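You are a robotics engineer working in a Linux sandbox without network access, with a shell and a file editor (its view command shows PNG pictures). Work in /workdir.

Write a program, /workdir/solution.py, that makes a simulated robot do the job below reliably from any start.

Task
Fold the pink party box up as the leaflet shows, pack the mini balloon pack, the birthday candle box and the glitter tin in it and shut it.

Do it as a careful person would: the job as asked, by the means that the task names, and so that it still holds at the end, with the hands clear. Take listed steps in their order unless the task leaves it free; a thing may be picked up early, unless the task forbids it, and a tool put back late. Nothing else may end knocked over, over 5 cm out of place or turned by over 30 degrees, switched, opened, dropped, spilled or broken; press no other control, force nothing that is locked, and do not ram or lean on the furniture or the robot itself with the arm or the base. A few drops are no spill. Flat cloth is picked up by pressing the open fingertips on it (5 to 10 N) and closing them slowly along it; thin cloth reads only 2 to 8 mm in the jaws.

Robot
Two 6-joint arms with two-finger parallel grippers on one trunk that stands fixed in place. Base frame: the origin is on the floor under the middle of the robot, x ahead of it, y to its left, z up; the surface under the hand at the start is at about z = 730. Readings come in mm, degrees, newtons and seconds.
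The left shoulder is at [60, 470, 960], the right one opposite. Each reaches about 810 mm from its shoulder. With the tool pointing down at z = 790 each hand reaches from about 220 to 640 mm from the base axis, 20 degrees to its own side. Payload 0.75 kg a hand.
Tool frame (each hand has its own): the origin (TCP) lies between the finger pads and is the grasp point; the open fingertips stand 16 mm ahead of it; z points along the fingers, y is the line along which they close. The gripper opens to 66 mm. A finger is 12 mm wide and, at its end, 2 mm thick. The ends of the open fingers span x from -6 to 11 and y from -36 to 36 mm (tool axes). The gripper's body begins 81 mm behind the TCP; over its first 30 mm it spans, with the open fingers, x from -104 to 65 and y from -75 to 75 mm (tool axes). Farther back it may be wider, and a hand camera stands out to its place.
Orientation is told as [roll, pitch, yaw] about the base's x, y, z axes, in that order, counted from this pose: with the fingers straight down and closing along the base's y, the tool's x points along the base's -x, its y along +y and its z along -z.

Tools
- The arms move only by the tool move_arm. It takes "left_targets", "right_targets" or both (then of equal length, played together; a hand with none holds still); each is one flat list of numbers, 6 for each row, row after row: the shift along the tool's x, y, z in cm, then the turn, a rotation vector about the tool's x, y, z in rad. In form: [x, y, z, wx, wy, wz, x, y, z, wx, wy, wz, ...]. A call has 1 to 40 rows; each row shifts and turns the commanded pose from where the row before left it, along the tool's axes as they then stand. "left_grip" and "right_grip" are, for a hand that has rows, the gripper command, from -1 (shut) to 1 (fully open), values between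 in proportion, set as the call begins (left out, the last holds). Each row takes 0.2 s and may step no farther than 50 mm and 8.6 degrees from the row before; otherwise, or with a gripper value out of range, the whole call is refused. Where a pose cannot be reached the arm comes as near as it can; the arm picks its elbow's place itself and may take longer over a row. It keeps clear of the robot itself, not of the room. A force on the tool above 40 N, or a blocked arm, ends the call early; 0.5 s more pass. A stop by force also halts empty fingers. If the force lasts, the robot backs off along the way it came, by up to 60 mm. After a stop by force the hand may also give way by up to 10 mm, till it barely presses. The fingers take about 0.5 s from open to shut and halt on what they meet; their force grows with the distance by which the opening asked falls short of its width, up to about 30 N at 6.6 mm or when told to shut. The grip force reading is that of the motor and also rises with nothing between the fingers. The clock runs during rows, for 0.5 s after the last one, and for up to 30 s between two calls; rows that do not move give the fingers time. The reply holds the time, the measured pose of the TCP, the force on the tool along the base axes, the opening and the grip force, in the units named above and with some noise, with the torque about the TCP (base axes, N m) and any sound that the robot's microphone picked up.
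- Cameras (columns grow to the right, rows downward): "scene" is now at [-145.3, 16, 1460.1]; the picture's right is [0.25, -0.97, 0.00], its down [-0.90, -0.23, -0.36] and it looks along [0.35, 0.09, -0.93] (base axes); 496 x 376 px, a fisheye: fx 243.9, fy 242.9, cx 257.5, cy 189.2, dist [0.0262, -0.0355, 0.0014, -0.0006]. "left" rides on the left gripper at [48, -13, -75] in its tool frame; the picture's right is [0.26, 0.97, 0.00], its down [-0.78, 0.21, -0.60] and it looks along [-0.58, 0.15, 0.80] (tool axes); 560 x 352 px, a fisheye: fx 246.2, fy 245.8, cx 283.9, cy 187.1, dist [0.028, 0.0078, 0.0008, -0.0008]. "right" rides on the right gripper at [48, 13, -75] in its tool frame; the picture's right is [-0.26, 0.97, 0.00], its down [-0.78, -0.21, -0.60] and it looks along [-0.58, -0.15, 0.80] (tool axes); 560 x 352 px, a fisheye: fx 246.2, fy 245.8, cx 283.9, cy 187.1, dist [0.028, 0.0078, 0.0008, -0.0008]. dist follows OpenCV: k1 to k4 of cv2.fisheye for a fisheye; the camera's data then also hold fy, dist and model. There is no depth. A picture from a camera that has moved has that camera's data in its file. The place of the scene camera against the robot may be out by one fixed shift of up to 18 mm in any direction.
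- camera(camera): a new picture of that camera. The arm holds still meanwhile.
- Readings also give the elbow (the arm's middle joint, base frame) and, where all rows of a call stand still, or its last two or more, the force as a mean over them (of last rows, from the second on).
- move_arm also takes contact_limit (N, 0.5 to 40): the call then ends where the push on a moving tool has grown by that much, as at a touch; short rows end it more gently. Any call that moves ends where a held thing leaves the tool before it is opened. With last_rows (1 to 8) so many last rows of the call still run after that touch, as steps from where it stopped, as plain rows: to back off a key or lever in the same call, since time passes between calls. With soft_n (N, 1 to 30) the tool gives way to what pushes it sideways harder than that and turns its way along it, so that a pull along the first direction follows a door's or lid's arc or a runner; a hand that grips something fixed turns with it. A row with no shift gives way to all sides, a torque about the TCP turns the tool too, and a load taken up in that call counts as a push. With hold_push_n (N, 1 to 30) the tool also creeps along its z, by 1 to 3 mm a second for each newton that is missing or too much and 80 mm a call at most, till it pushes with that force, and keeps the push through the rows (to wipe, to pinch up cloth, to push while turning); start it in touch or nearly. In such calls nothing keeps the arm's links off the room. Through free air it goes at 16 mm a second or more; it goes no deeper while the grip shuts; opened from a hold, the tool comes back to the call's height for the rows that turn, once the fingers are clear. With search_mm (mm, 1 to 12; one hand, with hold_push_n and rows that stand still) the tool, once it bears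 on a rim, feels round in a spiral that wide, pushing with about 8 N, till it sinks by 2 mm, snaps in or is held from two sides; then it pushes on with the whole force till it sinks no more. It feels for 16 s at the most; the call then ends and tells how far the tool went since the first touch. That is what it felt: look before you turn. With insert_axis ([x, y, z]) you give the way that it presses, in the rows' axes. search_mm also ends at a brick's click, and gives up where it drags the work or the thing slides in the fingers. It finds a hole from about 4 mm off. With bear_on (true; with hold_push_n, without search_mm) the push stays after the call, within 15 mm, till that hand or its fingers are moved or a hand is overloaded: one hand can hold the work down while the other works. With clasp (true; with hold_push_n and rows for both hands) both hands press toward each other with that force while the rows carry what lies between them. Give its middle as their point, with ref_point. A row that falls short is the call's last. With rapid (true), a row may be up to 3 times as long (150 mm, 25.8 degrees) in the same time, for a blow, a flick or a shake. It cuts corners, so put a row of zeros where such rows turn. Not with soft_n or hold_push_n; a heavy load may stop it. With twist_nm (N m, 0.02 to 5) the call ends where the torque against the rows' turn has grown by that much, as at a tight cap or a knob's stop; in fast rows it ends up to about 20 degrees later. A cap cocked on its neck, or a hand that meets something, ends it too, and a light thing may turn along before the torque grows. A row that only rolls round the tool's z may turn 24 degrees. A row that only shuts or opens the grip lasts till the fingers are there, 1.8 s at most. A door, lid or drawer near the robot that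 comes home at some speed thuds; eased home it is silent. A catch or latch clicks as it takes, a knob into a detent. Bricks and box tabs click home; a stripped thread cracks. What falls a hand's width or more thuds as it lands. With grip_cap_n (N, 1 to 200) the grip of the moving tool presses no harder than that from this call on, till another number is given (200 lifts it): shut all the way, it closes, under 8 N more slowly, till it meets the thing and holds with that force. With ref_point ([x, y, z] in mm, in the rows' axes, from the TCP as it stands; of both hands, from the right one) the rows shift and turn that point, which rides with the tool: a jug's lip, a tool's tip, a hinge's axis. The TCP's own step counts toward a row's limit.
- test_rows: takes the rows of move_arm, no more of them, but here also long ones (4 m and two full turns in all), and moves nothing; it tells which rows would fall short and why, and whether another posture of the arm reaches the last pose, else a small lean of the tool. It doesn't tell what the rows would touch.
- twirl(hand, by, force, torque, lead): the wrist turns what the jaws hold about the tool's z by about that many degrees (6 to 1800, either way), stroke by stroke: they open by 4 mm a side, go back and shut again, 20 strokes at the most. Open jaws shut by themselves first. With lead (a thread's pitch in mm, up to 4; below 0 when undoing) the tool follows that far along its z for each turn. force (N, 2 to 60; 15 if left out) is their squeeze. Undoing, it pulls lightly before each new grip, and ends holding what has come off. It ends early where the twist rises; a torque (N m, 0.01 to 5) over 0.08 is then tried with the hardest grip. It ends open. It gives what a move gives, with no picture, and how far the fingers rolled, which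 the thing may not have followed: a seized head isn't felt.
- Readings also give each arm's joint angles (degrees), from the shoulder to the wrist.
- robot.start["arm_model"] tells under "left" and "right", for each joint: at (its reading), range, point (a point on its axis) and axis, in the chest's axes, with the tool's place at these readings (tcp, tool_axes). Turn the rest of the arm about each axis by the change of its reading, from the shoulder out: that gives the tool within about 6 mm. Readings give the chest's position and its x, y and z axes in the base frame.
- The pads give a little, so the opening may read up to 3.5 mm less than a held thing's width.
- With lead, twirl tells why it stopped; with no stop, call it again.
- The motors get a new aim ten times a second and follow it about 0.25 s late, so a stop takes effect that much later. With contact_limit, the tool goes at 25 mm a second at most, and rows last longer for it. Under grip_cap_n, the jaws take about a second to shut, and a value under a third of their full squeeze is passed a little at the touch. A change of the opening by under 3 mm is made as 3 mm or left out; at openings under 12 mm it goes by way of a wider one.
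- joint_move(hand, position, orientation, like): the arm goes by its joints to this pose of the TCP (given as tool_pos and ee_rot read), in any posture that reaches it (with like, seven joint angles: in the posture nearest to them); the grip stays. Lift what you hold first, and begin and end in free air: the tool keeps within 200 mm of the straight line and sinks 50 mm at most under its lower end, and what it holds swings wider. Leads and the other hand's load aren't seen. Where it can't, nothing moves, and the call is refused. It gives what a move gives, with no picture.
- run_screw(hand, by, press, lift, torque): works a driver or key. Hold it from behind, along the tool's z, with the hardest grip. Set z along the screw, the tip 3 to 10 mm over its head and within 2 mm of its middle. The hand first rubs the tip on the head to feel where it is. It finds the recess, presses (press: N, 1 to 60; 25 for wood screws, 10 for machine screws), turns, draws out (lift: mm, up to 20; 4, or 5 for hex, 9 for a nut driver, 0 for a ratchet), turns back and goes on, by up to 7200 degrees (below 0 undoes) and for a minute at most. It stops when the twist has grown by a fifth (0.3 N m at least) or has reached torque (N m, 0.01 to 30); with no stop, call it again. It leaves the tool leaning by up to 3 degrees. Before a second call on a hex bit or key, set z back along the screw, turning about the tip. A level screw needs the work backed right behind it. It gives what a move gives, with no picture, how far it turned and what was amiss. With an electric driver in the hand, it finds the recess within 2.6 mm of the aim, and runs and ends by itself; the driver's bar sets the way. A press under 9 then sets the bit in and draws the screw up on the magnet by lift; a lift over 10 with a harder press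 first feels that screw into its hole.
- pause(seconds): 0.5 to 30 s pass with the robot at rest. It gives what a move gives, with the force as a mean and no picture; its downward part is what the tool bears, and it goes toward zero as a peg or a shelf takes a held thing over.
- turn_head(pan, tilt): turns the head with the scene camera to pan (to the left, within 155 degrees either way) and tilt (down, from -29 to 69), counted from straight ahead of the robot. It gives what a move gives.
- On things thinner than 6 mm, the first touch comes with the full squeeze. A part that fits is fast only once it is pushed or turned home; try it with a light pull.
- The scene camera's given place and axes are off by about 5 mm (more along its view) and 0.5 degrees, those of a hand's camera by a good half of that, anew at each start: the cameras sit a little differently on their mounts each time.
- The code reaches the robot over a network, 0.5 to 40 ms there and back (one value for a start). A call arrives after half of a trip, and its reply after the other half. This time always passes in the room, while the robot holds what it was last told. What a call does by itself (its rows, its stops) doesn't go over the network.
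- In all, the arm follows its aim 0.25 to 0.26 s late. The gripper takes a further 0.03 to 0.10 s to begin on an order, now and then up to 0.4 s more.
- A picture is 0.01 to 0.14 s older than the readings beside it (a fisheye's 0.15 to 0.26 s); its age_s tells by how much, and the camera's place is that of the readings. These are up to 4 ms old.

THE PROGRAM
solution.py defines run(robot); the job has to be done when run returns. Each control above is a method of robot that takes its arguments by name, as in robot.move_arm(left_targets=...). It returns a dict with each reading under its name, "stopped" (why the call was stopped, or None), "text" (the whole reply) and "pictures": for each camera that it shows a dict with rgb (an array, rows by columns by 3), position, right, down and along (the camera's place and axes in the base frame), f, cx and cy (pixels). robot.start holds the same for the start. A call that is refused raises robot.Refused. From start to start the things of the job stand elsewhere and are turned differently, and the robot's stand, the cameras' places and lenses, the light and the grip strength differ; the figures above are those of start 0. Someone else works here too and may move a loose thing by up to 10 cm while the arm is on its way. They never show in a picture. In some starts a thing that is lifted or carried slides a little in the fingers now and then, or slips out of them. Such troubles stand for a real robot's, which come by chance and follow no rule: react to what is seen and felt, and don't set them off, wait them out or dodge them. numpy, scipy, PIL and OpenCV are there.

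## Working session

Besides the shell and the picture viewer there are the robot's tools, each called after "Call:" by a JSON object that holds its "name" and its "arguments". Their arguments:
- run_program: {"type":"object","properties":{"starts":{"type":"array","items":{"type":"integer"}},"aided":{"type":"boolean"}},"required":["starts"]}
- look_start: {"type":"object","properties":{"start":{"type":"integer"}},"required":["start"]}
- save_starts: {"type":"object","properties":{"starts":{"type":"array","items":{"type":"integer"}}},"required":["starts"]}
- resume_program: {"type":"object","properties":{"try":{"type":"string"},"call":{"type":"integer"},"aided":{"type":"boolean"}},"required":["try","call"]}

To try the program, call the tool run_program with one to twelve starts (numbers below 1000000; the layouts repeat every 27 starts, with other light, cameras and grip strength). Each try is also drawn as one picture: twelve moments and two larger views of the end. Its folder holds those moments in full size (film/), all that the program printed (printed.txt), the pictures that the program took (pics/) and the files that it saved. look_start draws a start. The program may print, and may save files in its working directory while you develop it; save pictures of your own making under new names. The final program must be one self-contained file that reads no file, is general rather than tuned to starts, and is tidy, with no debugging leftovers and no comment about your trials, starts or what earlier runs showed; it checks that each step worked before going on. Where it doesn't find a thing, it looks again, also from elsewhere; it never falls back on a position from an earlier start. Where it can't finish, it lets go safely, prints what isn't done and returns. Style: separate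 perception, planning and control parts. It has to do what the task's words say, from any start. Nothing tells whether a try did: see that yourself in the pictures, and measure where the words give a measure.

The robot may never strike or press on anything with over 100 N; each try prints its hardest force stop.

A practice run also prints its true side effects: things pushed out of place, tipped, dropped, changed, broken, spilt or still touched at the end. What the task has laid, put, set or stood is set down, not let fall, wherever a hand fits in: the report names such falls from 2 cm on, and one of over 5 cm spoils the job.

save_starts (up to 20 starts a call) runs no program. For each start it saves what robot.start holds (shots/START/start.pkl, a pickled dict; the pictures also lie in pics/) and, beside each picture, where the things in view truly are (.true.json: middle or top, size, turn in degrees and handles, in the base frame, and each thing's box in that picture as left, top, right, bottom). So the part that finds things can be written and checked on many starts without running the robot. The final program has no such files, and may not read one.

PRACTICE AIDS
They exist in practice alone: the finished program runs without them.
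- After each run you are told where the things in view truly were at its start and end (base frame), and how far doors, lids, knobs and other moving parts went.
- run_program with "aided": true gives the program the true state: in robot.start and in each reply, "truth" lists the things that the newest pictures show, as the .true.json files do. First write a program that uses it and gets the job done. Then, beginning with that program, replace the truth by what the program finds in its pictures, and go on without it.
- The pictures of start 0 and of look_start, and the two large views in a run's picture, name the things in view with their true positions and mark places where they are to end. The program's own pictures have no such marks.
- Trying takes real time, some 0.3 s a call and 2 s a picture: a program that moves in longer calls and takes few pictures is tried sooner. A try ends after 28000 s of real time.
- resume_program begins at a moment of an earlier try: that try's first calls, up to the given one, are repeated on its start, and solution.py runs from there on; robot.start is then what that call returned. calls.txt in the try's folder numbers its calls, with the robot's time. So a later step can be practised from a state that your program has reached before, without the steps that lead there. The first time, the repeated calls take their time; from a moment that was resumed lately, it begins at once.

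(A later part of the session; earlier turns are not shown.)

View /workdir/v/inbox.png

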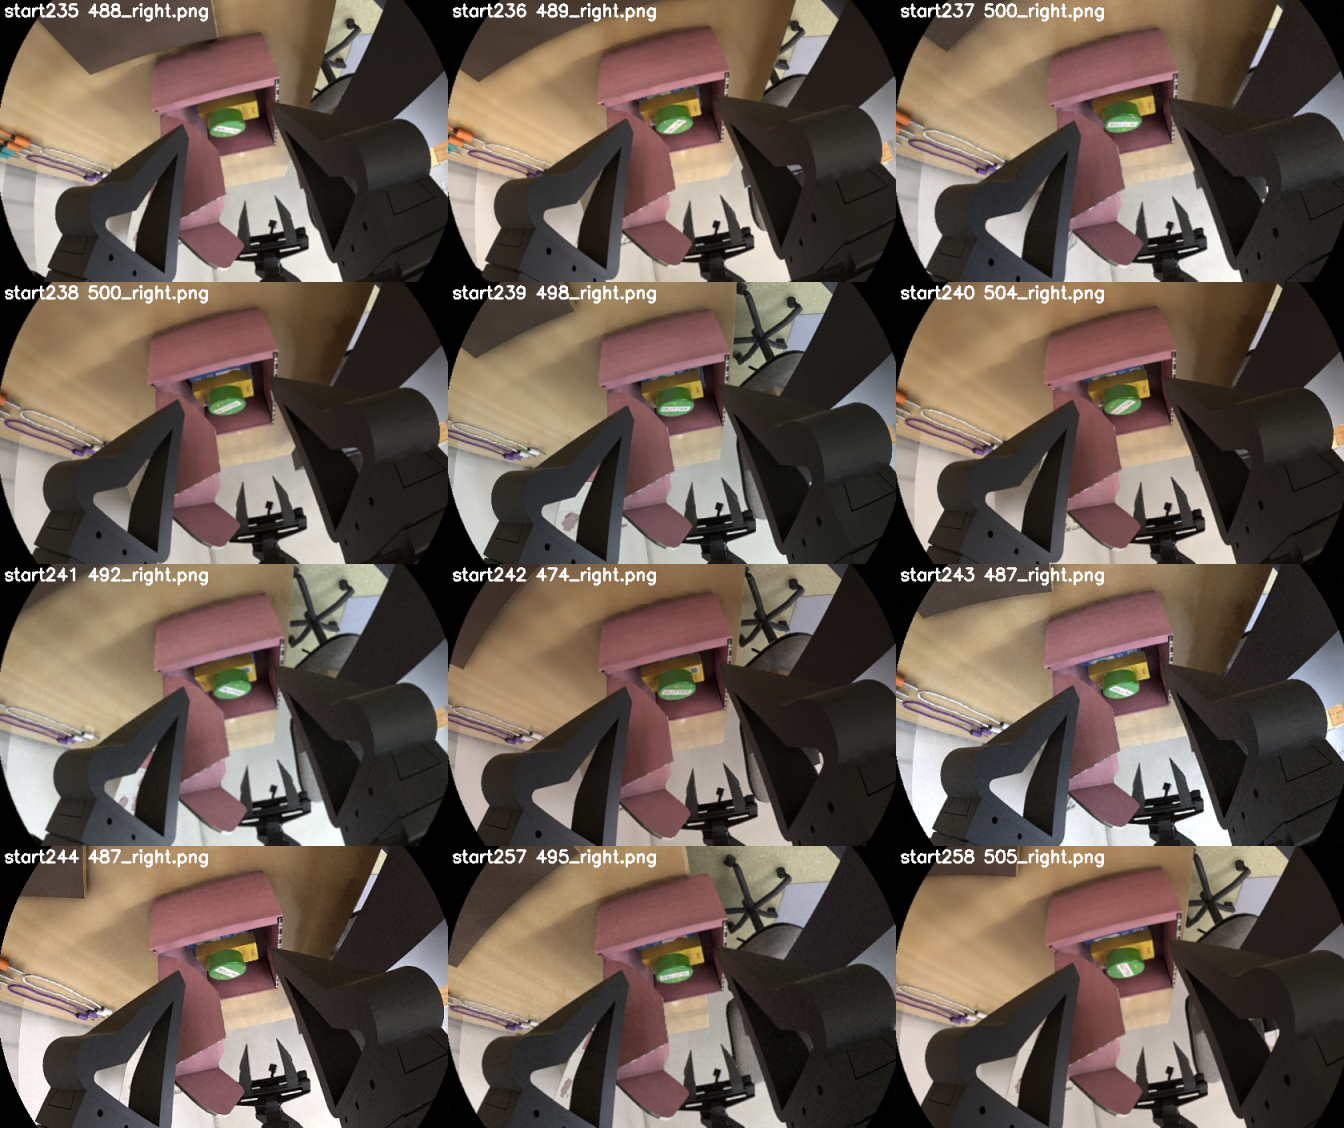

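View /workdir/v/ends104.png

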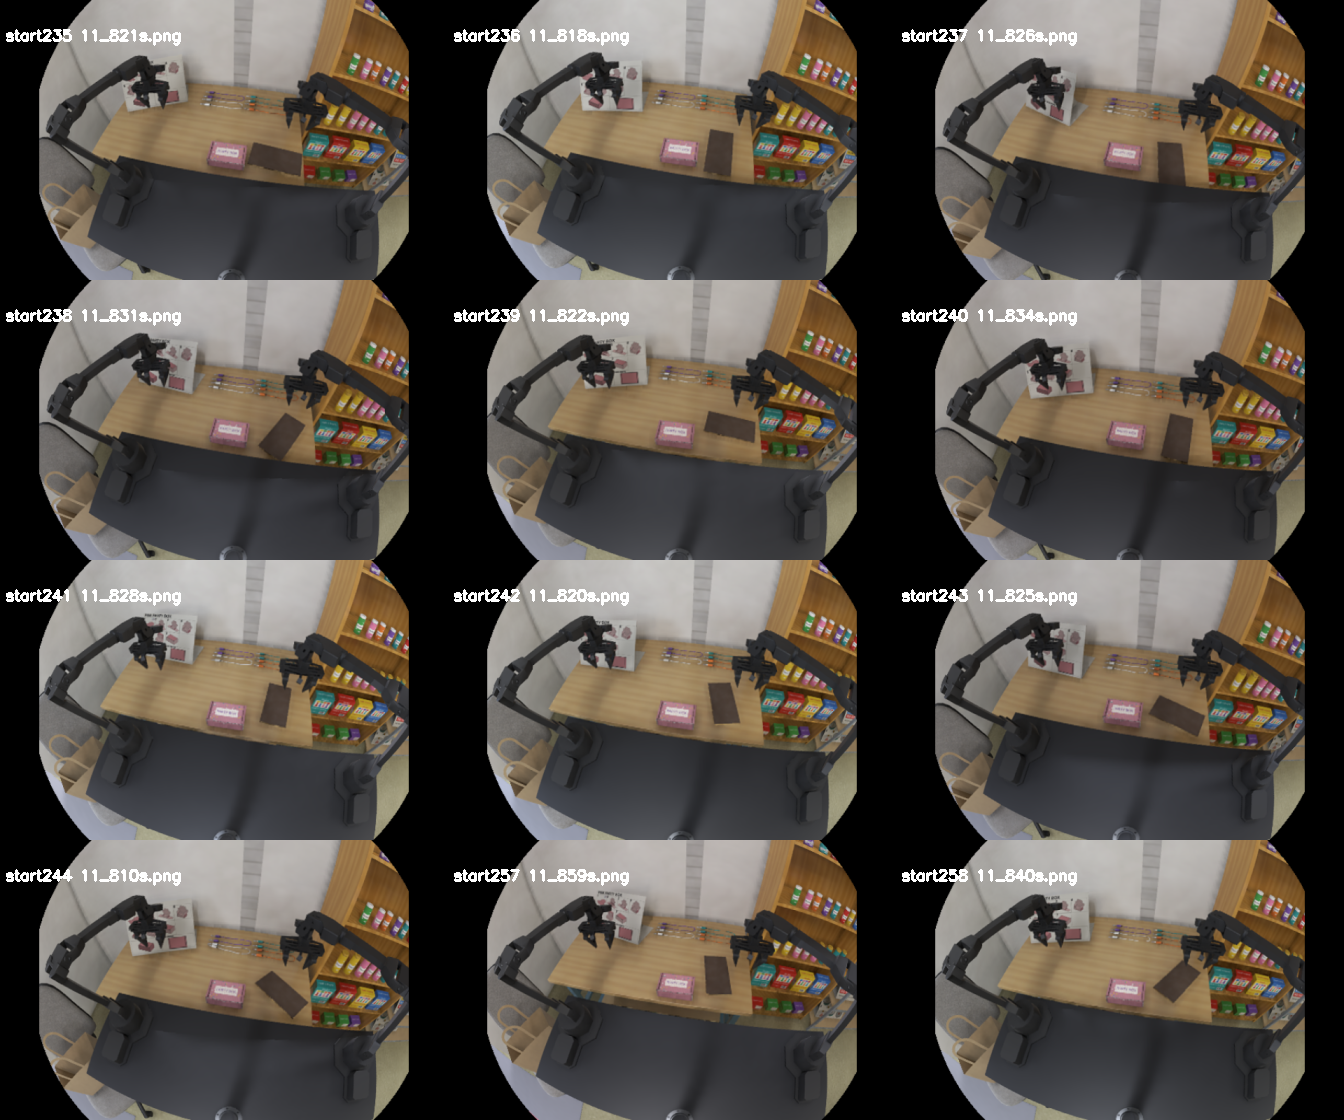

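View /workdir/v/balloon104.png

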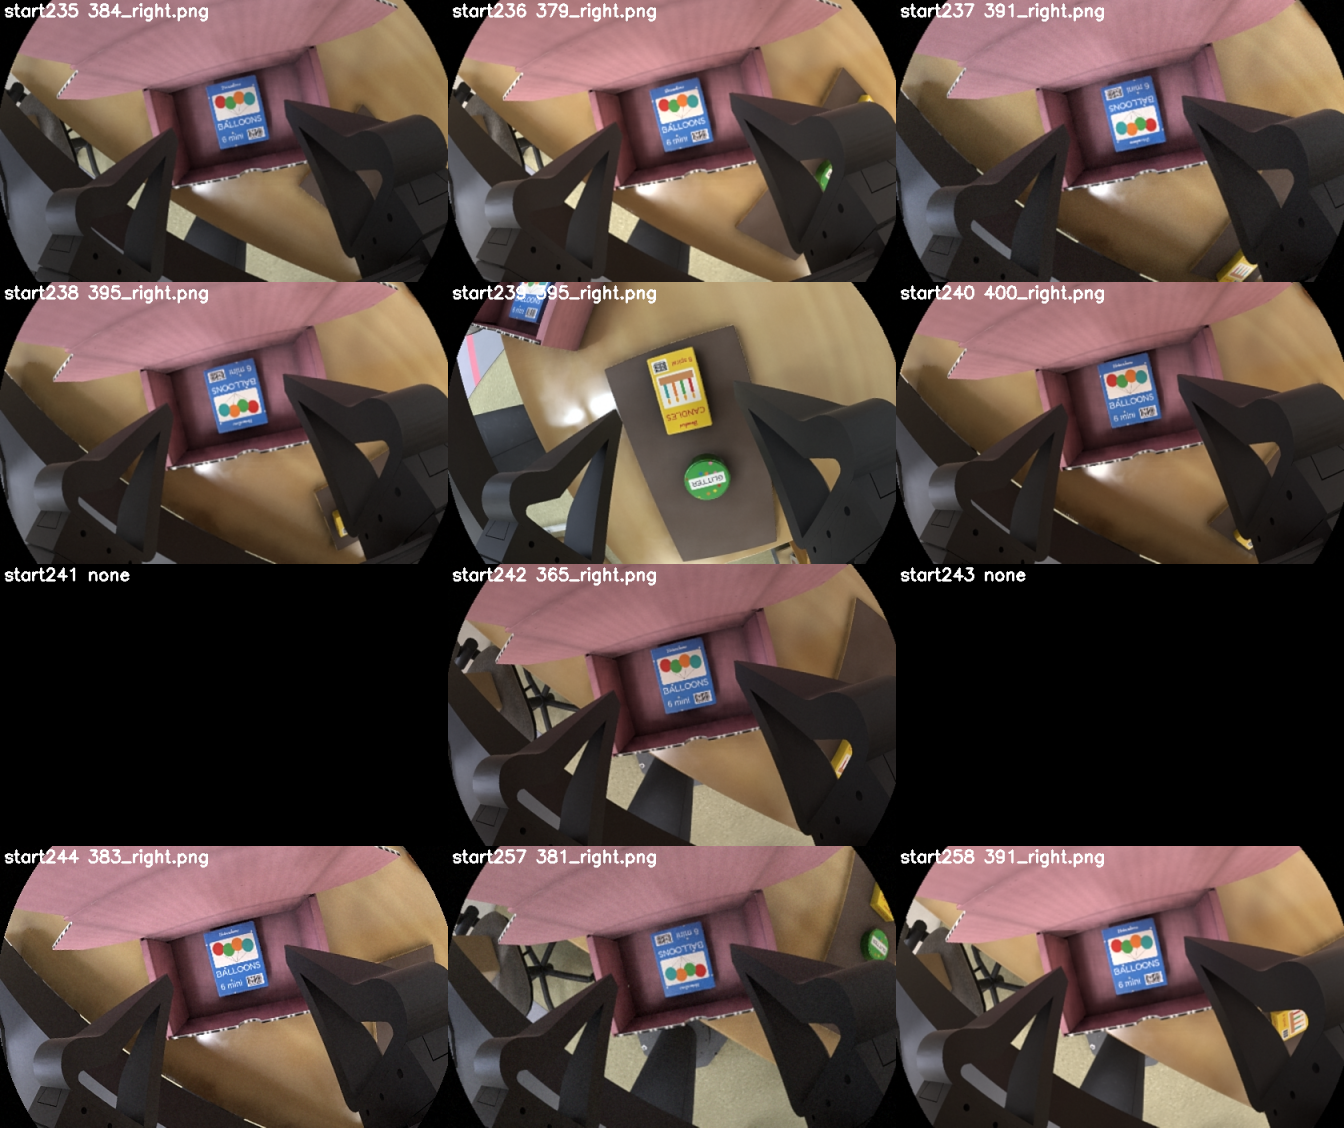

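Call:
{"name": "run_program", "arguments": {"starts": [245,246,247,249,250,251,252,253,254,255,256,275]}}

```text
start 245: the program ran to its end; ended at 803 s after 513 calls; force stops 0; side effects: none; picture: runs/120_start245/film.png
truly, at the start (base frame, mm): pink party box middle [350.0, 254.0, 731.0], turned -94.0 degrees; mini balloon pack middle [300.0, -98.0, 747.0], turned 54.0 degrees; pink party box inside top [354.0, 253.0, 733.0], turned -94.0 degrees; birthday candle box middle [430.0, -207.0, 747.0], turned 47.0 degrees; glitter tin middle [365.0, -152.0, 747.0], turned 50.0 degrees; goods board middle [365.0, -152.0, 734.0], turned 50.0 degrees; pink party box back wall middle [429.0, 249.0, 731.0], turned to -0.0 degrees (shut 90.0, open 0.0); pink party box right back ear middle [421.0, 147.0, 731.0], turned to 0.0 degrees (shut 90.0, open 0.0); pink party box lid middle [506.0, 244.0, 731.0], turned to -0.0 degrees (shut 90.0, open 0.0); pink party box left back ear middle [434.0, 351.0, 731.0], turned to 0.0 degrees (shut 90.0, open 0.0); pink party box right outer wall middle [343.0, 143.0, 731.0], turned to -0.0 degrees (shut 90.0, open 0.0); pink party box left outer wall middle [357.0, 364.0, 731.0], turned to -0.0 degrees (shut 90.0, open 0.0); pink party box front wall middle [271.0, 258.0, 731.0], turned to 0.0 degrees (shut 90.0, open 0.0); pink party box right lid wing middle [501.0, 152.0, 731.0], turned to 0.0 degrees (shut 90.0, open 0.0); pink party box left lid wing middle [512.0, 335.0, 731.0], turned to 0.0 degrees (shut 90.0, open 0.0); pink party box right wall top middle [341.0, 112.0, 731.0], turned to -0.0 degrees (shut 90.0, open 0.0)
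truly, at the end (base frame, mm): pink party box inside top [316.0, 106.0, 733.0], turned -90.0 degrees; goods board middle [365.0, -152.0, 734.0], turned 50.0 degrees; pink party box right wall top middle [312.0, 25.0, 787.0], turned to 81.9 degrees (shut 90.0, open 0.0); pink party box right outer wall middle [312.0, 22.0, 759.0], turned to 89.5 degrees (shut 90.0, open 0.0); pink party box right inner wall middle [312.0, 29.0, 761.0], turned to 97.3 degrees (shut 90.0, open 0.0); pink party box right lid wing middle [313.0, 36.0, 764.0], turned to 95.9 degrees (shut 90.0, open 0.0); pink party box left wall top middle [311.0, 186.0, 787.0], turned to 83.6 degrees (shut 90.0, open 0.0); pink party box left outer wall middle [311.0, 189.0, 759.0], turned to 89.5 degrees (shut 90.0, open 0.0); pink party box lid middle [312.0, 106.0, 784.0], turned to 91.3 degrees (shut 90.0, open 0.0); pink party box left inner wall middle [311.0, 182.0, 761.0], turned to 95.6 degrees (shut 90.0, open 0.0); pink party box left front ear middle [282.0, 186.0, 758.0], turned to 89.4 degrees (shut 90.0, open 0.0); pink party box back wall middle [363.0, 106.0, 759.0], turned to 91.3 degrees (shut 90.0, open 0.0); pink party box tuck flap middle [263.0, 105.0, 758.0], turned to 88.3 degrees (shut 90.0, open 0.0); pink party box front wall middle [260.0, 105.0, 759.0], turned to 89.1 degrees (shut 90.0, open 0.0); box leaflet middle [600.0, 625.0, 863.0], turned -97.0 degrees; link lead middle [640.0, -147.0, 733.0]
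truly, parts that move: pink party box back wall turns from 90 (shut) to 0 (open) degrees: -0 at the start, -0.2 to 135.5 on the way, 91.3 at the end; pink party box right back ear turns from 90 (shut) to 0 (open) degrees: 0 at the start, -1.2 to 138.4 on the way, 89.7 at the end; pink party box lid turns from 90 (shut) to 0 (open) degrees: -0 at the start, -1.2 to 91.3 on the way, 91.3 at the end; pink party box left back ear turns from 90 (shut) to 0 (open) degrees: 0 at the start, -1.4 to 142.3 on the way, 89.4 at the end; pink party box right outer wall turns from 90 (shut) to 0 (open) degrees: -0 at the start, -6.2 to 90.5 on the way, 89.5 at the end; pink party box left outer wall turns from 90 (shut) to 0 (open) degrees: -0 at the start, -0.2 to 90.5 on the way, 89.5 at the end; pink party box front wall turns from 90 (shut) to 0 (open) degrees: 0 at the start, 0 to 139.1 on the way, 89.1 at the end; pink party box right lid wing turns from 90 (shut) to 0 (open) degrees: 0 at the start, -0.9 to 161.6 on the way, 95.9 at the end
The box is folded, packed and shut.

start 246: the program ran to its end; ended at 798 s after 514 calls; force stops 0; side effects: none; picture: runs/120_start246/film.png
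truly, at the start (base frame, mm): pink party box middle [349.0, 233.0, 731.0], turned -81.0 degrees; mini balloon pack middle [282.0, -198.0, 747.0], turned 126.0 degrees; pink party box inside top [353.0, 234.0, 733.0], turned -81.0 degrees; birthday candle box middle [427.0, -109.0, 747.0], turned 119.0 degrees; glitter tin middle [355.0, -154.0, 747.0], turned 122.0 degrees; goods board middle [355.0, -154.0, 734.0], turned 122.0 degrees; pink party box right front ear middle [288.0, 120.0, 731.0], turned to -0.0 degrees (shut 90.0, open 0.0); pink party box right outer wall middle [366.0, 124.0, 731.0], turned to -0.0 degrees (shut 90.0, open 0.0); pink party box right wall top middle [371.0, 93.0, 731.0], turned to -0.0 degrees (shut 90.0, open 0.0); pink party box front wall middle [271.0, 221.0, 731.0], turned to 0.0 degrees (shut 90.0, open 0.0); pink party box right inner wall middle [376.0, 64.0, 731.0], turned to -0.0 degrees (shut 90.0, open 0.0); pink party box right back ear middle [442.0, 145.0, 731.0], turned to 0.0 degrees (shut 90.0, open 0.0); pink party box back wall middle [427.0, 246.0, 731.0], turned to -0.0 degrees (shut 90.0, open 0.0); pink party box left front ear middle [256.0, 322.0, 731.0], turned to -0.0 degrees (shut 90.0, open 0.0); pink party box left outer wall middle [331.0, 343.0, 731.0], turned to -0.0 degrees (shut 90.0, open 0.0); pink party box right lid wing middle [518.0, 168.0, 731.0], turned to 0.0 degrees (shut 90.0, open 0.0)
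truly, at the end (base frame, mm): pink party box inside top [328.0, 107.0, 733.0], turned -90.0 degrees; goods board middle [355.0, -154.0, 734.0], turned 122.0 degrees; pink party box right wall top middle [325.0, 27.0, 787.0], turned to 82.7 degrees (shut 90.0, open 0.0); pink party box right outer wall middle [325.0, 23.0, 759.0], turned to 89.5 degrees (shut 90.0, open 0.0); pink party box right inner wall middle [325.0, 30.0, 761.0], turned to 96.5 degrees (shut 90.0, open 0.0); pink party box right lid wing middle [325.0, 36.0, 764.0], turned to 94.3 degrees (shut 90.0, open 0.0); pink party box left wall top middle [324.0, 187.0, 787.0], turned to 84.5 degrees (shut 90.0, open 0.0); pink party box left outer wall middle [324.0, 190.0, 759.0], turned to 89.5 degrees (shut 90.0, open 0.0); pink party box lid middle [324.0, 107.0, 784.0], turned to 91.3 degrees (shut 90.0, open 0.0); pink party box left inner wall middle [324.0, 183.0, 760.0], turned to 94.7 degrees (shut 90.0, open 0.0); pink party box left front ear middle [294.0, 187.0, 758.0], turned to 89.4 degrees (shut 90.0, open 0.0); pink party box back wall middle [375.0, 107.0, 759.0], turned to 91.3 degrees (shut 90.0, open 0.0); pink party box tuck flap middle [275.0, 106.0, 758.0], turned to 88.3 degrees (shut 90.0, open 0.0); pink party box front wall middle [272.0, 106.0, 759.0], turned to 89.1 degrees (shut 90.0, open 0.0); link lead middle [640.0, -147.0, 733.0]; link plug middle [618.0, -14.0, 738.0], turned 166.0 degrees
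truly, parts that move: pink party box right front ear turns from 90 (shut) to 0 (open) degrees: -0 at the start, -5.8 to 137.6 on the way, 89.4 at the end; pink party box right outer wall turns from 90 (shut) to 0 (open) degrees: -0 at the start, -6.1 to 90.5 on the way, 89.5 at the end; pink party box right wall top turns from 90 (shut) to 0 (open) degrees: -0 at the start, -2.2 to 99.4 on the way, 82.7 at the end; pink party box front wall turns from 90 (shut) to 0 (open) degrees: 0 at the start, 0 to 138.8 on the way, 89.1 at the end; pink party box right inner wall turns from 90 (shut) to 0 (open) degrees: -0 at the start, -3.3 to 110 on the way, 96.5 at the end; pink party box right back ear turns from 90 (shut) to 0 (open) degrees: 0 at the start, -1.4 to 139.2 on the way, 89.4 at the end; pink party box back wall turns from 90 (shut) to 0 (open) degrees: -0 at the start, -0.2 to 136.1 on the way, 91.3 at the end; pink party box left front ear turns from 90 (shut) to 0 (open) degrees: -0 at the start, -5.8 to 139.7 on the way, 89.4 at the end
The box is folded, packed and shut.

start 247: the program ran to its end; ended at 826 s after 515 calls; force stops 0; side effects: none; picture: runs/120_start247/film.png
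truly, at the start (base frame, mm): pink party box middle [366.0, 293.0, 731.0], turned -107.0 degrees; mini balloon pack middle [505.0, -31.0, 747.0], turned -20.0 degrees; pink party box inside top [370.0, 292.0, 733.0], turned -107.0 degrees; birthday candle box middle [435.0, -185.0, 747.0], turned -27.0 degrees; glitter tin middle [470.0, -108.0, 747.0], turned -24.0 degrees; goods board middle [470.0, -108.0, 734.0], turned -24.0 degrees; pink party box front wall middle [291.0, 316.0, 731.0], turned to 0.0 degrees (shut 90.0, open 0.0); pink party box right outer wall middle [334.0, 187.0, 731.0], turned to -0.0 degrees (shut 90.0, open 0.0); pink party box back wall middle [442.0, 270.0, 731.0], turned to -0.0 degrees (shut 90.0, open 0.0); pink party box right front ear middle [262.0, 218.0, 731.0], turned to -0.0 degrees (shut 90.0, open 0.0); pink party box right wall top middle [325.0, 157.0, 731.0], turned to -0.0 degrees (shut 90.0, open 0.0); pink party box right back ear middle [411.0, 172.0, 731.0], turned to 0.0 degrees (shut 90.0, open 0.0); pink party box left outer wall middle [399.0, 399.0, 731.0], turned to -0.0 degrees (shut 90.0, open 0.0); pink party box left front ear middle [322.0, 413.0, 731.0], turned to -0.0 degrees (shut 90.0, open 0.0); pink party box right inner wall middle [316.0, 128.0, 731.0], turned to -0.0 degrees (shut 90.0, open 0.0); pink party box left back ear middle [470.0, 368.0, 731.0], turned to 0.0 degrees (shut 90.0, open 0.0)
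truly, at the end (base frame, mm): pink party box inside top [325.0, 107.0, 733.0], turned -90.0 degrees; pink party box right wall top middle [321.0, 27.0, 787.0], turned to 82.1 degrees (shut 90.0, open 0.0); pink party box right outer wall middle [321.0, 24.0, 759.0], turned to 89.5 degrees (shut 90.0, open 0.0); pink party box right inner wall middle [321.0, 31.0, 761.0], turned to 97.0 degrees (shut 90.0, open 0.0); pink party box right lid wing middle [321.0, 38.0, 765.0], turned to 96.1 degrees (shut 90.0, open 0.0); goods board middle [470.0, -108.0, 734.0], turned -24.0 degrees; pink party box left wall top middle [322.0, 188.0, 787.0], turned to 83.5 degrees (shut 90.0, open 0.0); pink party box left outer wall middle [322.0, 191.0, 759.0], turned to 89.5 degrees (shut 90.0, open 0.0); pink party box left inner wall middle [322.0, 184.0, 761.0], turned to 95.7 degrees (shut 90.0, open 0.0); pink party box lid middle [321.0, 107.0, 784.0], turned to 91.3 degrees (shut 90.0, open 0.0); pink party box left front ear middle [292.0, 188.0, 758.0], turned to 89.4 degrees (shut 90.0, open 0.0); pink party box back wall middle [372.0, 107.0, 759.0], turned to 91.3 degrees (shut 90.0, open 0.0); pink party box tuck flap middle [272.0, 108.0, 758.0], turned to 88.3 degrees (shut 90.0, open 0.0); pink party box front wall middle [269.0, 108.0, 759.0], turned to 89.2 degrees (shut 90.0, open 0.0)
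truly, parts that move: pink party box front wall turns from 90 (shut) to 0 (open) degrees: 0 at the start, 0 to 138.7 on the way, 89.2 at the end; pink party box right outer wall turns from 90 (shut) to 0 (open) degrees: -0 at the start, -6.8 to 90.5 on the way, 89.5 at the end; pink party box back wall turns from 90 (shut) to 0 (open) degrees: -0 at the start, -0.1 to 136.3 on the way, 91.3 at the end; pink party box right front ear turns from 90 (shut) to 0 (open) degrees: -0 at the start, -5.5 to 135.5 on the way, 89.4 at the end; pink party box right wall top turns from 90 (shut) to 0 (open) degrees: -0 at the start, -0.9 to 99.5 on the way, 82.1 at the end; pink party box right back ear turns from 90 (shut) to 0 (open) degrees: 0 at the start, -1.4 to 139.1 on the way, 89.4 at the end; pink party box left outer wall turns from 90 (shut) to 0 (open) degrees: -0 at the start, -0.2 to 90.5 on the way, 89.5 at the end; pink party box left front ear turns from 90 (shut) to 0 (open) degrees: -0 at the start, -5.5 to 137 on the way, 89.4 at the end
The box is folded, packed and shut.

start 249: the program ran to its end; ended at 824 s after 517 calls; force stops 0; side effects: none; picture: runs/120_start249/film.png
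truly, at the start (base frame, mm): pink party box middle [409.0, 228.0, 731.0], turned -74.0 degrees; mini balloon pack middle [515.0, -153.0, 747.0], turned -86.0 degrees; pink party box inside top [413.0, 229.0, 733.0], turned -74.0 degrees; birthday candle box middle [345.0, -153.0, 747.0], turned -93.0 degrees; glitter tin middle [430.0, -153.0, 747.0], turned -90.0 degrees; goods board middle [430.0, -153.0, 734.0], turned -90.0 degrees; pink party box right inner wall middle [456.0, 62.0, 731.0], turned to -0.0 degrees (shut 90.0, open 0.0); pink party box front wall middle [333.0, 206.0, 731.0], turned to 0.0 degrees (shut 90.0, open 0.0); pink party box right front ear middle [362.0, 108.0, 731.0], turned to -0.0 degrees (shut 90.0, open 0.0); pink party box right wall top middle [447.0, 91.0, 731.0], turned to -0.0 degrees (shut 90.0, open 0.0); pink party box right outer wall middle [439.0, 121.0, 731.0], turned to -0.0 degrees (shut 90.0, open 0.0); pink party box left front ear middle [306.0, 305.0, 731.0], turned to -0.0 degrees (shut 90.0, open 0.0); pink party box left outer wall middle [379.0, 334.0, 731.0], turned to -0.0 degrees (shut 90.0, open 0.0); pink party box back wall middle [485.0, 249.0, 731.0], turned to -0.0 degrees (shut 90.0, open 0.0); pink party box right back ear middle [511.0, 150.0, 731.0], turned to 0.0 degrees (shut 90.0, open 0.0); pink party box left wall top middle [370.0, 364.0, 731.0], turned to -0.0 degrees (shut 90.0, open 0.0)
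truly, at the end (base frame, mm): pink party box inside top [323.0, 108.0, 733.0], turned -90.0 degrees; pink party box right wall top middle [319.0, 28.0, 787.0], turned to 82.0 degrees (shut 90.0, open 0.0); goods board middle [430.0, -153.0, 734.0], turned -90.0 degrees; pink party box right outer wall middle [319.0, 24.0, 759.0], turned to 89.5 degrees (shut 90.0, open 0.0); pink party box right inner wall middle [319.0, 32.0, 761.0], turned to 97.2 degrees (shut 90.0, open 0.0); pink party box right lid wing middle [320.0, 38.0, 764.0], turned to 96.2 degrees (shut 90.0, open 0.0); pink party box left wall top middle [318.0, 188.0, 787.0], turned to 84.0 degrees (shut 90.0, open 0.0); pink party box left outer wall middle [318.0, 192.0, 759.0], turned to 89.5 degrees (shut 90.0, open 0.0); pink party box left inner wall middle [318.0, 184.0, 761.0], turned to 95.2 degrees (shut 90.0, open 0.0); pink party box lid middle [319.0, 108.0, 784.0], turned to 91.3 degrees (shut 90.0, open 0.0); pink party box left front ear middle [289.0, 188.0, 758.0], turned to 89.4 degrees (shut 90.0, open 0.0); pink party box back wall middle [370.0, 108.0, 759.0], turned to 91.3 degrees (shut 90.0, open 0.0); pink party box tuck flap middle [270.0, 108.0, 758.0], turned to 88.3 degrees (shut 90.0, open 0.0); pink party box front wall middle [267.0, 108.0, 759.0], turned to 89.1 degrees (shut 90.0, open 0.0)
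truly, parts that move: pink party box right inner wall turns from 90 (shut) to 0 (open) degrees: -0 at the start, -3.8 to 109.9 on the way, 97.2 at the end; pink party box front wall turns from 90 (shut) to 0 (open) degrees: 0 at the start, 0 to 138.3 on the way, 89.1 at the end; pink party box right front ear turns from 90 (shut) to 0 (open) degrees: -0 at the start, -6.9 to 136 on the way, 89.4 at the end; pink party box right wall top turns from 90 (shut) to 0 (open) degrees: -0 at the start, -2.3 to 99.4 on the way, 82 at the end; pink party box right outer wall turns from 90 (shut) to 0 (open) degrees: -0 at the start, -5.7 to 90.5 on the way, 89.5 at the end; pink party box left front ear turns from 90 (shut) to 0 (open) degrees: -0 at the start, -6.9 to 139.7 on the way, 89.4 at the end; pink party box left outer wall turns from 90 (shut) to 0 (open) degrees: -0 at the start, -0.2 to 90.5 on the way, 89.5 at the end; pink party box back wall turns from 90 (shut) to 0 (open) degrees: -0 at the start, -0.2 to 135 on the way, 91.3 at the end
The box is folded, packed and shut.

start 250: the program ran to its end; ended at 828 s after 510 calls; force stops 0; side effects: none; picture: runs/120_start250/film.png
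truly, at the start (base frame, mm): pink party box middle [351.0, 246.0, 731.0], turned -106.0 degrees; mini balloon pack middle [405.0, -82.0, 747.0], turned -24.0 degrees; pink party box inside top [355.0, 245.0, 733.0], turned -106.0 degrees; birthday candle box middle [326.0, -233.0, 747.0], turned -31.0 degrees; glitter tin middle [366.0, -158.0, 747.0], turned -28.0 degrees; goods board middle [366.0, -158.0, 734.0], turned -28.0 degrees; pink party box right outer wall middle [320.0, 140.0, 731.0], turned to -0.0 degrees (shut 90.0, open 0.0); pink party box right wall top middle [311.0, 110.0, 731.0], turned to -0.0 degrees (shut 90.0, open 0.0); pink party box right front ear middle [248.0, 170.0, 731.0], turned to -0.0 degrees (shut 90.0, open 0.0); pink party box right inner wall middle [303.0, 81.0, 731.0], turned to -0.0 degrees (shut 90.0, open 0.0); pink party box right back ear middle [397.0, 126.0, 731.0], turned to 0.0 degrees (shut 90.0, open 0.0); pink party box front wall middle [275.0, 268.0, 731.0], turned to 0.0 degrees (shut 90.0, open 0.0); pink party box back wall middle [427.0, 224.0, 731.0], turned to -0.0 degrees (shut 90.0, open 0.0); pink party box right lid wing middle [476.0, 114.0, 731.0], turned to 0.0 degrees (shut 90.0, open 0.0); pink party box lid middle [501.0, 202.0, 731.0], turned to -0.0 degrees (shut 90.0, open 0.0); pink party box left outer wall middle [382.0, 353.0, 731.0], turned to -0.0 degrees (shut 90.0, open 0.0)
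truly, at the end (base frame, mm): pink party box inside top [323.0, 108.0, 733.0], turned -88.0 degrees; goods board middle [366.0, -158.0, 734.0], turned -28.0 degrees; pink party box right wall top middle [321.0, 27.0, 787.0], turned to 82.5 degrees (shut 90.0, open 0.0); pink party box right outer wall middle [321.0, 24.0, 759.0], turned to 89.5 degrees (shut 90.0, open 0.0); pink party box right inner wall middle [321.0, 31.0, 761.0], turned to 96.7 degrees (shut 90.0, open 0.0); pink party box right lid wing middle [322.0, 37.0, 764.0], turned to 94.9 degrees (shut 90.0, open 0.0); pink party box left wall top middle [317.0, 188.0, 787.0], turned to 83.4 degrees (shut 90.0, open 0.0); pink party box left outer wall middle [317.0, 191.0, 759.0], turned to 89.5 degrees (shut 90.0, open 0.0); pink party box lid middle [319.0, 108.0, 784.0], turned to 91.4 degrees (shut 90.0, open 0.0); pink party box left inner wall middle [317.0, 184.0, 761.0], turned to 95.8 degrees (shut 90.0, open 0.0); pink party box left front ear middle [287.0, 187.0, 758.0], turned to 89.4 degrees (shut 90.0, open 0.0); pink party box back wall middle [370.0, 109.0, 759.0], turned to 91.2 degrees (shut 90.0, open 0.0); pink party box tuck flap middle [270.0, 106.0, 758.0], turned to 88.1 degrees (shut 90.0, open 0.0); pink party box front wall middle [267.0, 106.0, 759.0], turned to 89.3 degrees (shut 90.0, open 0.0); box leaflet middle [659.0, 543.0, 863.0], turned -97.0 degrees; link lead middle [640.0, -147.0, 733.0]
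truly, parts that move: pink party box right outer wall turns from 90 (shut) to 0 (open) degrees: -0 at the start, -6.7 to 90.5 on the way, 89.5 at the end; pink party box right wall top turns from 90 (shut) to 0 (open) degrees: -0 at the start, -1.3 to 99.5 on the way, 82.5 at the end; pink party box right front ear turns from 90 (shut) to 0 (open) degrees: -0 at the start, -4.6 to 139.4 on the way, 89.4 at the end; pink party box right inner wall turns from 90 (shut) to 0 (open) degrees: -0 at the start, -3.8 to 109.7 on the way, 96.7 at the end; pink party box right back ear turns from 90 (shut) to 0 (open) degrees: 0 at the start, -1.4 to 140.5 on the way, 89.4 at the end; pink party box front wall turns from 90 (shut) to 0 (open) degrees: 0 at the start, 0 to 138.1 on the way, 89.3 at the end; pink party box back wall turns from 90 (shut) to 0 (open) degrees: -0 at the start, -0.2 to 136.1 on the way, 91.2 at the end; pink party box right lid wing turns from 90 (shut) to 0 (open) degrees: 0 at the start, -1.2 to 159.9 on the way, 94.9 at the end
The box is folded, packed and shut.

start 251: the program ran to its end; ended at 814 s after 518 calls; force stops 0; side effects: none; picture: runs/120_start251/film.png
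truly, at the start (base frame, mm): pink party box middle [341.0, 203.0, 731.0], turned -115.0 degrees; mini balloon pack middle [507.0, -204.0, 747.0], turned -102.0 degrees; pink party box inside top [344.0, 201.0, 733.0], turned -115.0 degrees; birthday candle box middle [344.0, -156.0, 747.0], turned -109.0 degrees; glitter tin middle [425.0, -180.0, 747.0], turned -106.0 degrees; goods board middle [425.0, -180.0, 734.0], turned -106.0 degrees; pink party box right outer wall middle [294.0, 102.0, 731.0], turned to -0.0 degrees (shut 90.0, open 0.0); pink party box right back ear middle [368.0, 77.0, 731.0], turned to 0.0 degrees (shut 90.0, open 0.0); pink party box right wall top middle [281.0, 74.0, 731.0], turned to -0.0 degrees (shut 90.0, open 0.0); pink party box back wall middle [412.0, 169.0, 731.0], turned to -0.0 degrees (shut 90.0, open 0.0); pink party box right inner wall middle [268.0, 47.0, 731.0], turned to -0.0 degrees (shut 90.0, open 0.0); pink party box right front ear middle [227.0, 143.0, 731.0], turned to -0.0 degrees (shut 90.0, open 0.0); pink party box front wall middle [269.0, 236.0, 731.0], turned to 0.0 degrees (shut 90.0, open 0.0); pink party box right lid wing middle [444.0, 53.0, 731.0], turned to 0.0 degrees (shut 90.0, open 0.0); pink party box lid middle [482.0, 137.0, 731.0], turned to -0.0 degrees (shut 90.0, open 0.0); pink party box left back ear middle [454.0, 263.0, 731.0], turned to 0.0 degrees (shut 90.0, open 0.0)
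truly, at the end (base frame, mm): pink party box inside top [328.0, 110.0, 733.0], turned -89.0 degrees; pink party box right wall top middle [325.0, 30.0, 787.0], turned to 87.3 degrees (shut 90.0, open 0.0); goods board middle [425.0, -180.0, 734.0], turned -106.0 degrees; pink party box right outer wall middle [325.0, 26.0, 759.0], turned to 89.5 degrees (shut 90.0, open 0.0); pink party box right inner wall middle [325.0, 34.0, 760.0], turned to 92.0 degrees (shut 90.0, open 0.0); pink party box right lid wing middle [325.0, 40.0, 764.0], turned to 96.0 degrees (shut 90.0, open 0.0); pink party box left wall top middle [323.0, 190.0, 787.0], turned to 86.1 degrees (shut 90.0, open 0.0); pink party box left outer wall middle [322.0, 194.0, 759.0], turned to 89.5 degrees (shut 90.0, open 0.0); pink party box left inner wall middle [323.0, 186.0, 760.0], turned to 93.1 degrees (shut 90.0, open 0.0); pink party box lid middle [324.0, 110.0, 784.0], turned to 91.3 degrees (shut 90.0, open 0.0); pink party box left front ear middle [293.0, 190.0, 758.0], turned to 89.4 degrees (shut 90.0, open 0.0); pink party box back wall middle [375.0, 111.0, 759.0], turned to 91.3 degrees (shut 90.0, open 0.0); pink party box tuck flap middle [275.0, 109.0, 758.0], turned to 88.2 degrees (shut 90.0, open 0.0); pink party box front wall middle [272.0, 109.0, 759.0], turned to 89.2 degrees (shut 90.0, open 0.0); link plug middle [668.0, -14.0, 738.0], turned 166.0 degrees
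truly, parts that move: pink party box right outer wall turns from 90 (shut) to 0 (open) degrees: -0 at the start, -5.7 to 90.5 on the way, 89.5 at the end; pink party box right back ear turns from 90 (shut) to 0 (open) degrees: 0 at the start, -1.4 to 139.2 on the way, 89.7 at the end; pink party box right wall top turns from 90 (shut) to 0 (open) degrees: -0 at the start, -2.1 to 99.4 on the way, 87.3 at the end; pink party box back wall turns from 90 (shut) to 0 (open) degrees: -0 at the start, -0.7 to 135.9 on the way, 91.3 at the end; pink party box right inner wall turns from 90 (shut) to 0 (open) degrees: -0 at the start, -3.3 to 110 on the way, 92 at the end; pink party box right front ear turns from 90 (shut) to 0 (open) degrees: -0 at the start, -5.1 to 136.2 on the way, 89.5 at the end; pink party box front wall turns from 90 (shut) to 0 (open) degrees: 0 at the start, 0 to 138.4 on the way, 89.2 at the end; pink party box right lid wing turns from 90 (shut) to 0 (open) degrees: 0 at the start, -1.2 to 162.5 on the way, 96 at the end
The box is folded, packed and shut.

start 252: the program ran to its end; ended at 806 s after 510 calls; force stops 0; side effects: none; picture: runs/120_start252/film.png
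truly, at the start (base frame, mm): pink party box middle [358.0, 220.0, 731.0], turned -92.0 degrees; mini balloon pack middle [347.0, -141.0, 747.0], turned 90.0 degrees; pink party box inside top [362.0, 220.0, 733.0], turned -92.0 degrees; birthday candle box middle [517.0, -151.0, 747.0], turned 83.0 degrees; glitter tin middle [432.0, -146.0, 747.0], turned 86.0 degrees; pink party box back wall middle [437.0, 218.0, 731.0], turned to -0.0 degrees (shut 90.0, open 0.0); pink party box right outer wall middle [355.0, 109.0, 731.0], turned to -0.0 degrees (shut 90.0, open 0.0); pink party box right back ear middle [433.0, 116.0, 731.0], turned to 0.0 degrees (shut 90.0, open 0.0); pink party box right wall top middle [354.0, 78.0, 731.0], turned to -0.0 degrees (shut 90.0, open 0.0); pink party box front wall middle [280.0, 222.0, 731.0], turned to 0.0 degrees (shut 90.0, open 0.0); pink party box right front ear middle [278.0, 120.0, 731.0], turned to -0.0 degrees (shut 90.0, open 0.0); pink party box right inner wall middle [353.0, 48.0, 731.0], turned to -0.0 degrees (shut 90.0, open 0.0); pink party box lid middle [515.0, 215.0, 731.0], turned to -0.0 degrees (shut 90.0, open 0.0); pink party box right lid wing middle [513.0, 124.0, 731.0], turned to 0.0 degrees (shut 90.0, open 0.0); pink party box left back ear middle [439.0, 320.0, 731.0], turned to 0.0 degrees (shut 90.0, open 0.0); pink party box left outer wall middle [362.0, 331.0, 731.0], turned to -0.0 degrees (shut 90.0, open 0.0)
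truly, at the end (base frame, mm): pink party box inside top [326.0, 104.0, 733.0], turned -90.0 degrees; pink party box right wall top middle [322.0, 24.0, 787.0], turned to 82.2 degrees (shut 90.0, open 0.0); goods board middle [432.0, -146.0, 734.0], turned 86.0 degrees; pink party box right outer wall middle [322.0, 21.0, 759.0], turned to 89.5 degrees (shut 90.0, open 0.0); pink party box right inner wall middle [322.0, 28.0, 761.0], turned to 97.0 degrees (shut 90.0, open 0.0); pink party box right lid wing middle [322.0, 34.0, 764.0], turned to 96.4 degrees (shut 90.0, open 0.0); pink party box left wall top middle [322.0, 184.0, 787.0], turned to 84.0 degrees (shut 90.0, open 0.0); pink party box left outer wall middle [322.0, 188.0, 759.0], turned to 89.5 degrees (shut 90.0, open 0.0); pink party box lid middle [322.0, 104.0, 784.0], turned to 91.3 degrees (shut 90.0, open 0.0); pink party box left inner wall middle [322.0, 181.0, 761.0], turned to 95.2 degrees (shut 90.0, open 0.0); pink party box left front ear middle [292.0, 184.0, 758.0], turned to 89.4 degrees (shut 90.0, open 0.0); pink party box back wall middle [373.0, 104.0, 759.0], turned to 91.3 degrees (shut 90.0, open 0.0); pink party box tuck flap middle [273.0, 104.0, 758.0], turned to 88.3 degrees (shut 90.0, open 0.0); pink party box front wall middle [270.0, 104.0, 759.0], turned to 89.1 degrees (shut 90.0, open 0.0)
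truly, parts that move: pink party box back wall turns from 90 (shut) to 0 (open) degrees: -0 at the start, -0.2 to 135.3 on the way, 91.3 at the end; pink party box right outer wall turns from 90 (shut) to 0 (open) degrees: -0 at the start, -6 to 90.5 on the way, 89.5 at the end; pink party box right back ear turns from 90 (shut) to 0 (open) degrees: 0 at the start, -0.9 to 138.5 on the way, 89.4 at the end; pink party box right wall top turns from 90 (shut) to 0 (open) degrees: -0 at the start, -2.1 to 99.5 on the way, 82.2 at the end; pink party box front wall turns from 90 (shut) to 0 (open) degrees: 0 at the start, 0 to 138.3 on the way, 89.1 at the end; pink party box right front ear turns from 90 (shut) to 0 (open) degrees: -0 at the start, -4.9 to 136.6 on the way, 89.4 at the end; pink party box right inner wall turns from 90 (shut) to 0 (open) degrees: -0 at the start, -3.3 to 109.8 on the way, 97 at the end; pink party box lid turns from 90 (shut) to 0 (open) degrees: -0 at the start, -1.1 to 91.3 on the way, 91.3 at the end
The box is folded, packed and shut.

start 253: the program ran to its end; ended at 817 s after 518 calls; force stops 0; side effects: none; picture: runs/120_start253/film.png
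truly, at the start (base frame, mm): pink party box middle [378.0, 238.0, 731.0], turned -80.0 degrees; mini balloon pack middle [513.0, -169.0, 747.0], turned -72.0 degrees; pink party box inside top [382.0, 239.0, 733.0], turned -80.0 degrees; birthday candle box middle [348.0, -210.0, 747.0], turned -79.0 degrees; glitter tin middle [431.0, -189.0, 747.0], turned -76.0 degrees; pink party box right front ear middle [320.0, 124.0, 731.0], turned to -0.0 degrees (shut 90.0, open 0.0); pink party box right outer wall middle [398.0, 129.0, 731.0], turned to -0.0 degrees (shut 90.0, open 0.0); pink party box right wall top middle [403.0, 98.0, 731.0], turned to -0.0 degrees (shut 90.0, open 0.0); pink party box front wall middle [301.0, 224.0, 731.0], turned to 0.0 degrees (shut 90.0, open 0.0); pink party box right inner wall middle [409.0, 69.0, 731.0], turned to -0.0 degrees (shut 90.0, open 0.0); goods board middle [431.0, -189.0, 734.0], turned -76.0 degrees; pink party box right back ear middle [473.0, 151.0, 731.0], turned to 0.0 degrees (shut 90.0, open 0.0); pink party box back wall middle [456.0, 252.0, 731.0], turned to -0.0 degrees (shut 90.0, open 0.0); pink party box left front ear middle [284.0, 325.0, 731.0], turned to -0.0 degrees (shut 90.0, open 0.0); pink party box left outer wall middle [358.0, 347.0, 731.0], turned to -0.0 degrees (shut 90.0, open 0.0); pink party box right lid wing middle [549.0, 175.0, 731.0], turned to 0.0 degrees (shut 90.0, open 0.0)
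truly, at the end (base frame, mm): pink party box inside top [322.0, 109.0, 733.0], turned -89.0 degrees; pink party box right wall top middle [320.0, 29.0, 787.0], turned to 83.1 degrees (shut 90.0, open 0.0); goods board middle [431.0, -189.0, 734.0], turned -76.0 degrees; pink party box right outer wall middle [320.0, 26.0, 759.0], turned to 89.5 degrees (shut 90.0, open 0.0); pink party box right inner wall middle [320.0, 33.0, 761.0], turned to 96.1 degrees (shut 90.0, open 0.0); pink party box right lid wing middle [321.0, 39.0, 764.0], turned to 94.4 degrees (shut 90.0, open 0.0); pink party box left wall top middle [317.0, 189.0, 787.0], turned to 84.1 degrees (shut 90.0, open 0.0); pink party box left outer wall middle [317.0, 193.0, 759.0], turned to 89.5 degrees (shut 90.0, open 0.0); pink party box left inner wall middle [317.0, 186.0, 761.0], turned to 95.1 degrees (shut 90.0, open 0.0); pink party box left front ear middle [287.0, 189.0, 758.0], turned to 89.4 degrees (shut 90.0, open 0.0); pink party box lid middle [319.0, 109.0, 784.0], turned to 91.5 degrees (shut 90.0, open 0.0); pink party box back wall middle [369.0, 110.0, 759.0], turned to 91.1 degrees (shut 90.0, open 0.0); pink party box front wall middle [266.0, 108.0, 759.0], turned to 89.3 degrees (shut 90.0, open 0.0); pink party box tuck flap middle [270.0, 108.0, 758.0], turned to 88.0 degrees (shut 90.0, open 0.0)
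truly, parts that move: pink party box right front ear turns from 90 (shut) to 0 (open) degrees: -0 at the start, -4 to 136 on the way, 89.4 at the end; pink party box right outer wall turns from 90 (shut) to 0 (open) degrees: -0 at the start, -5.8 to 90.4 on the way, 89.5 at the end; pink party box right wall top turns from 90 (shut) to 0 (open) degrees: -0 at the start, -2.9 to 99.5 on the way, 83.1 at the end; pink party box front wall turns from 90 (shut) to 0 (open) degrees: 0 at the start, 0 to 137.7 on the way, 89.3 at the end; pink party box right inner wall turns from 90 (shut) to 0 (open) degrees: -0 at the start, -2.9 to 110.2 on the way, 96.1 at the end; pink party box right back ear turns from 90 (shut) to 0 (open) degrees: 0 at the start, -0.9 to 138.4 on the way, 89.4 at the end; pink party box back wall turns from 90 (shut) to 0 (open) degrees: -0 at the start, -0.1 to 135.2 on the way, 91.1 at the end; pink party box left front ear turns from 90 (shut) to 0 (open) degrees: -0 at the start, -4 to 140.3 on the way, 89.4 at the end
The box is folded, packed and shut.

start 254: the program ran to its end; ended at 823 s after 521 calls; force stops 0; side effects: none; picture: runs/120_start254/film.png
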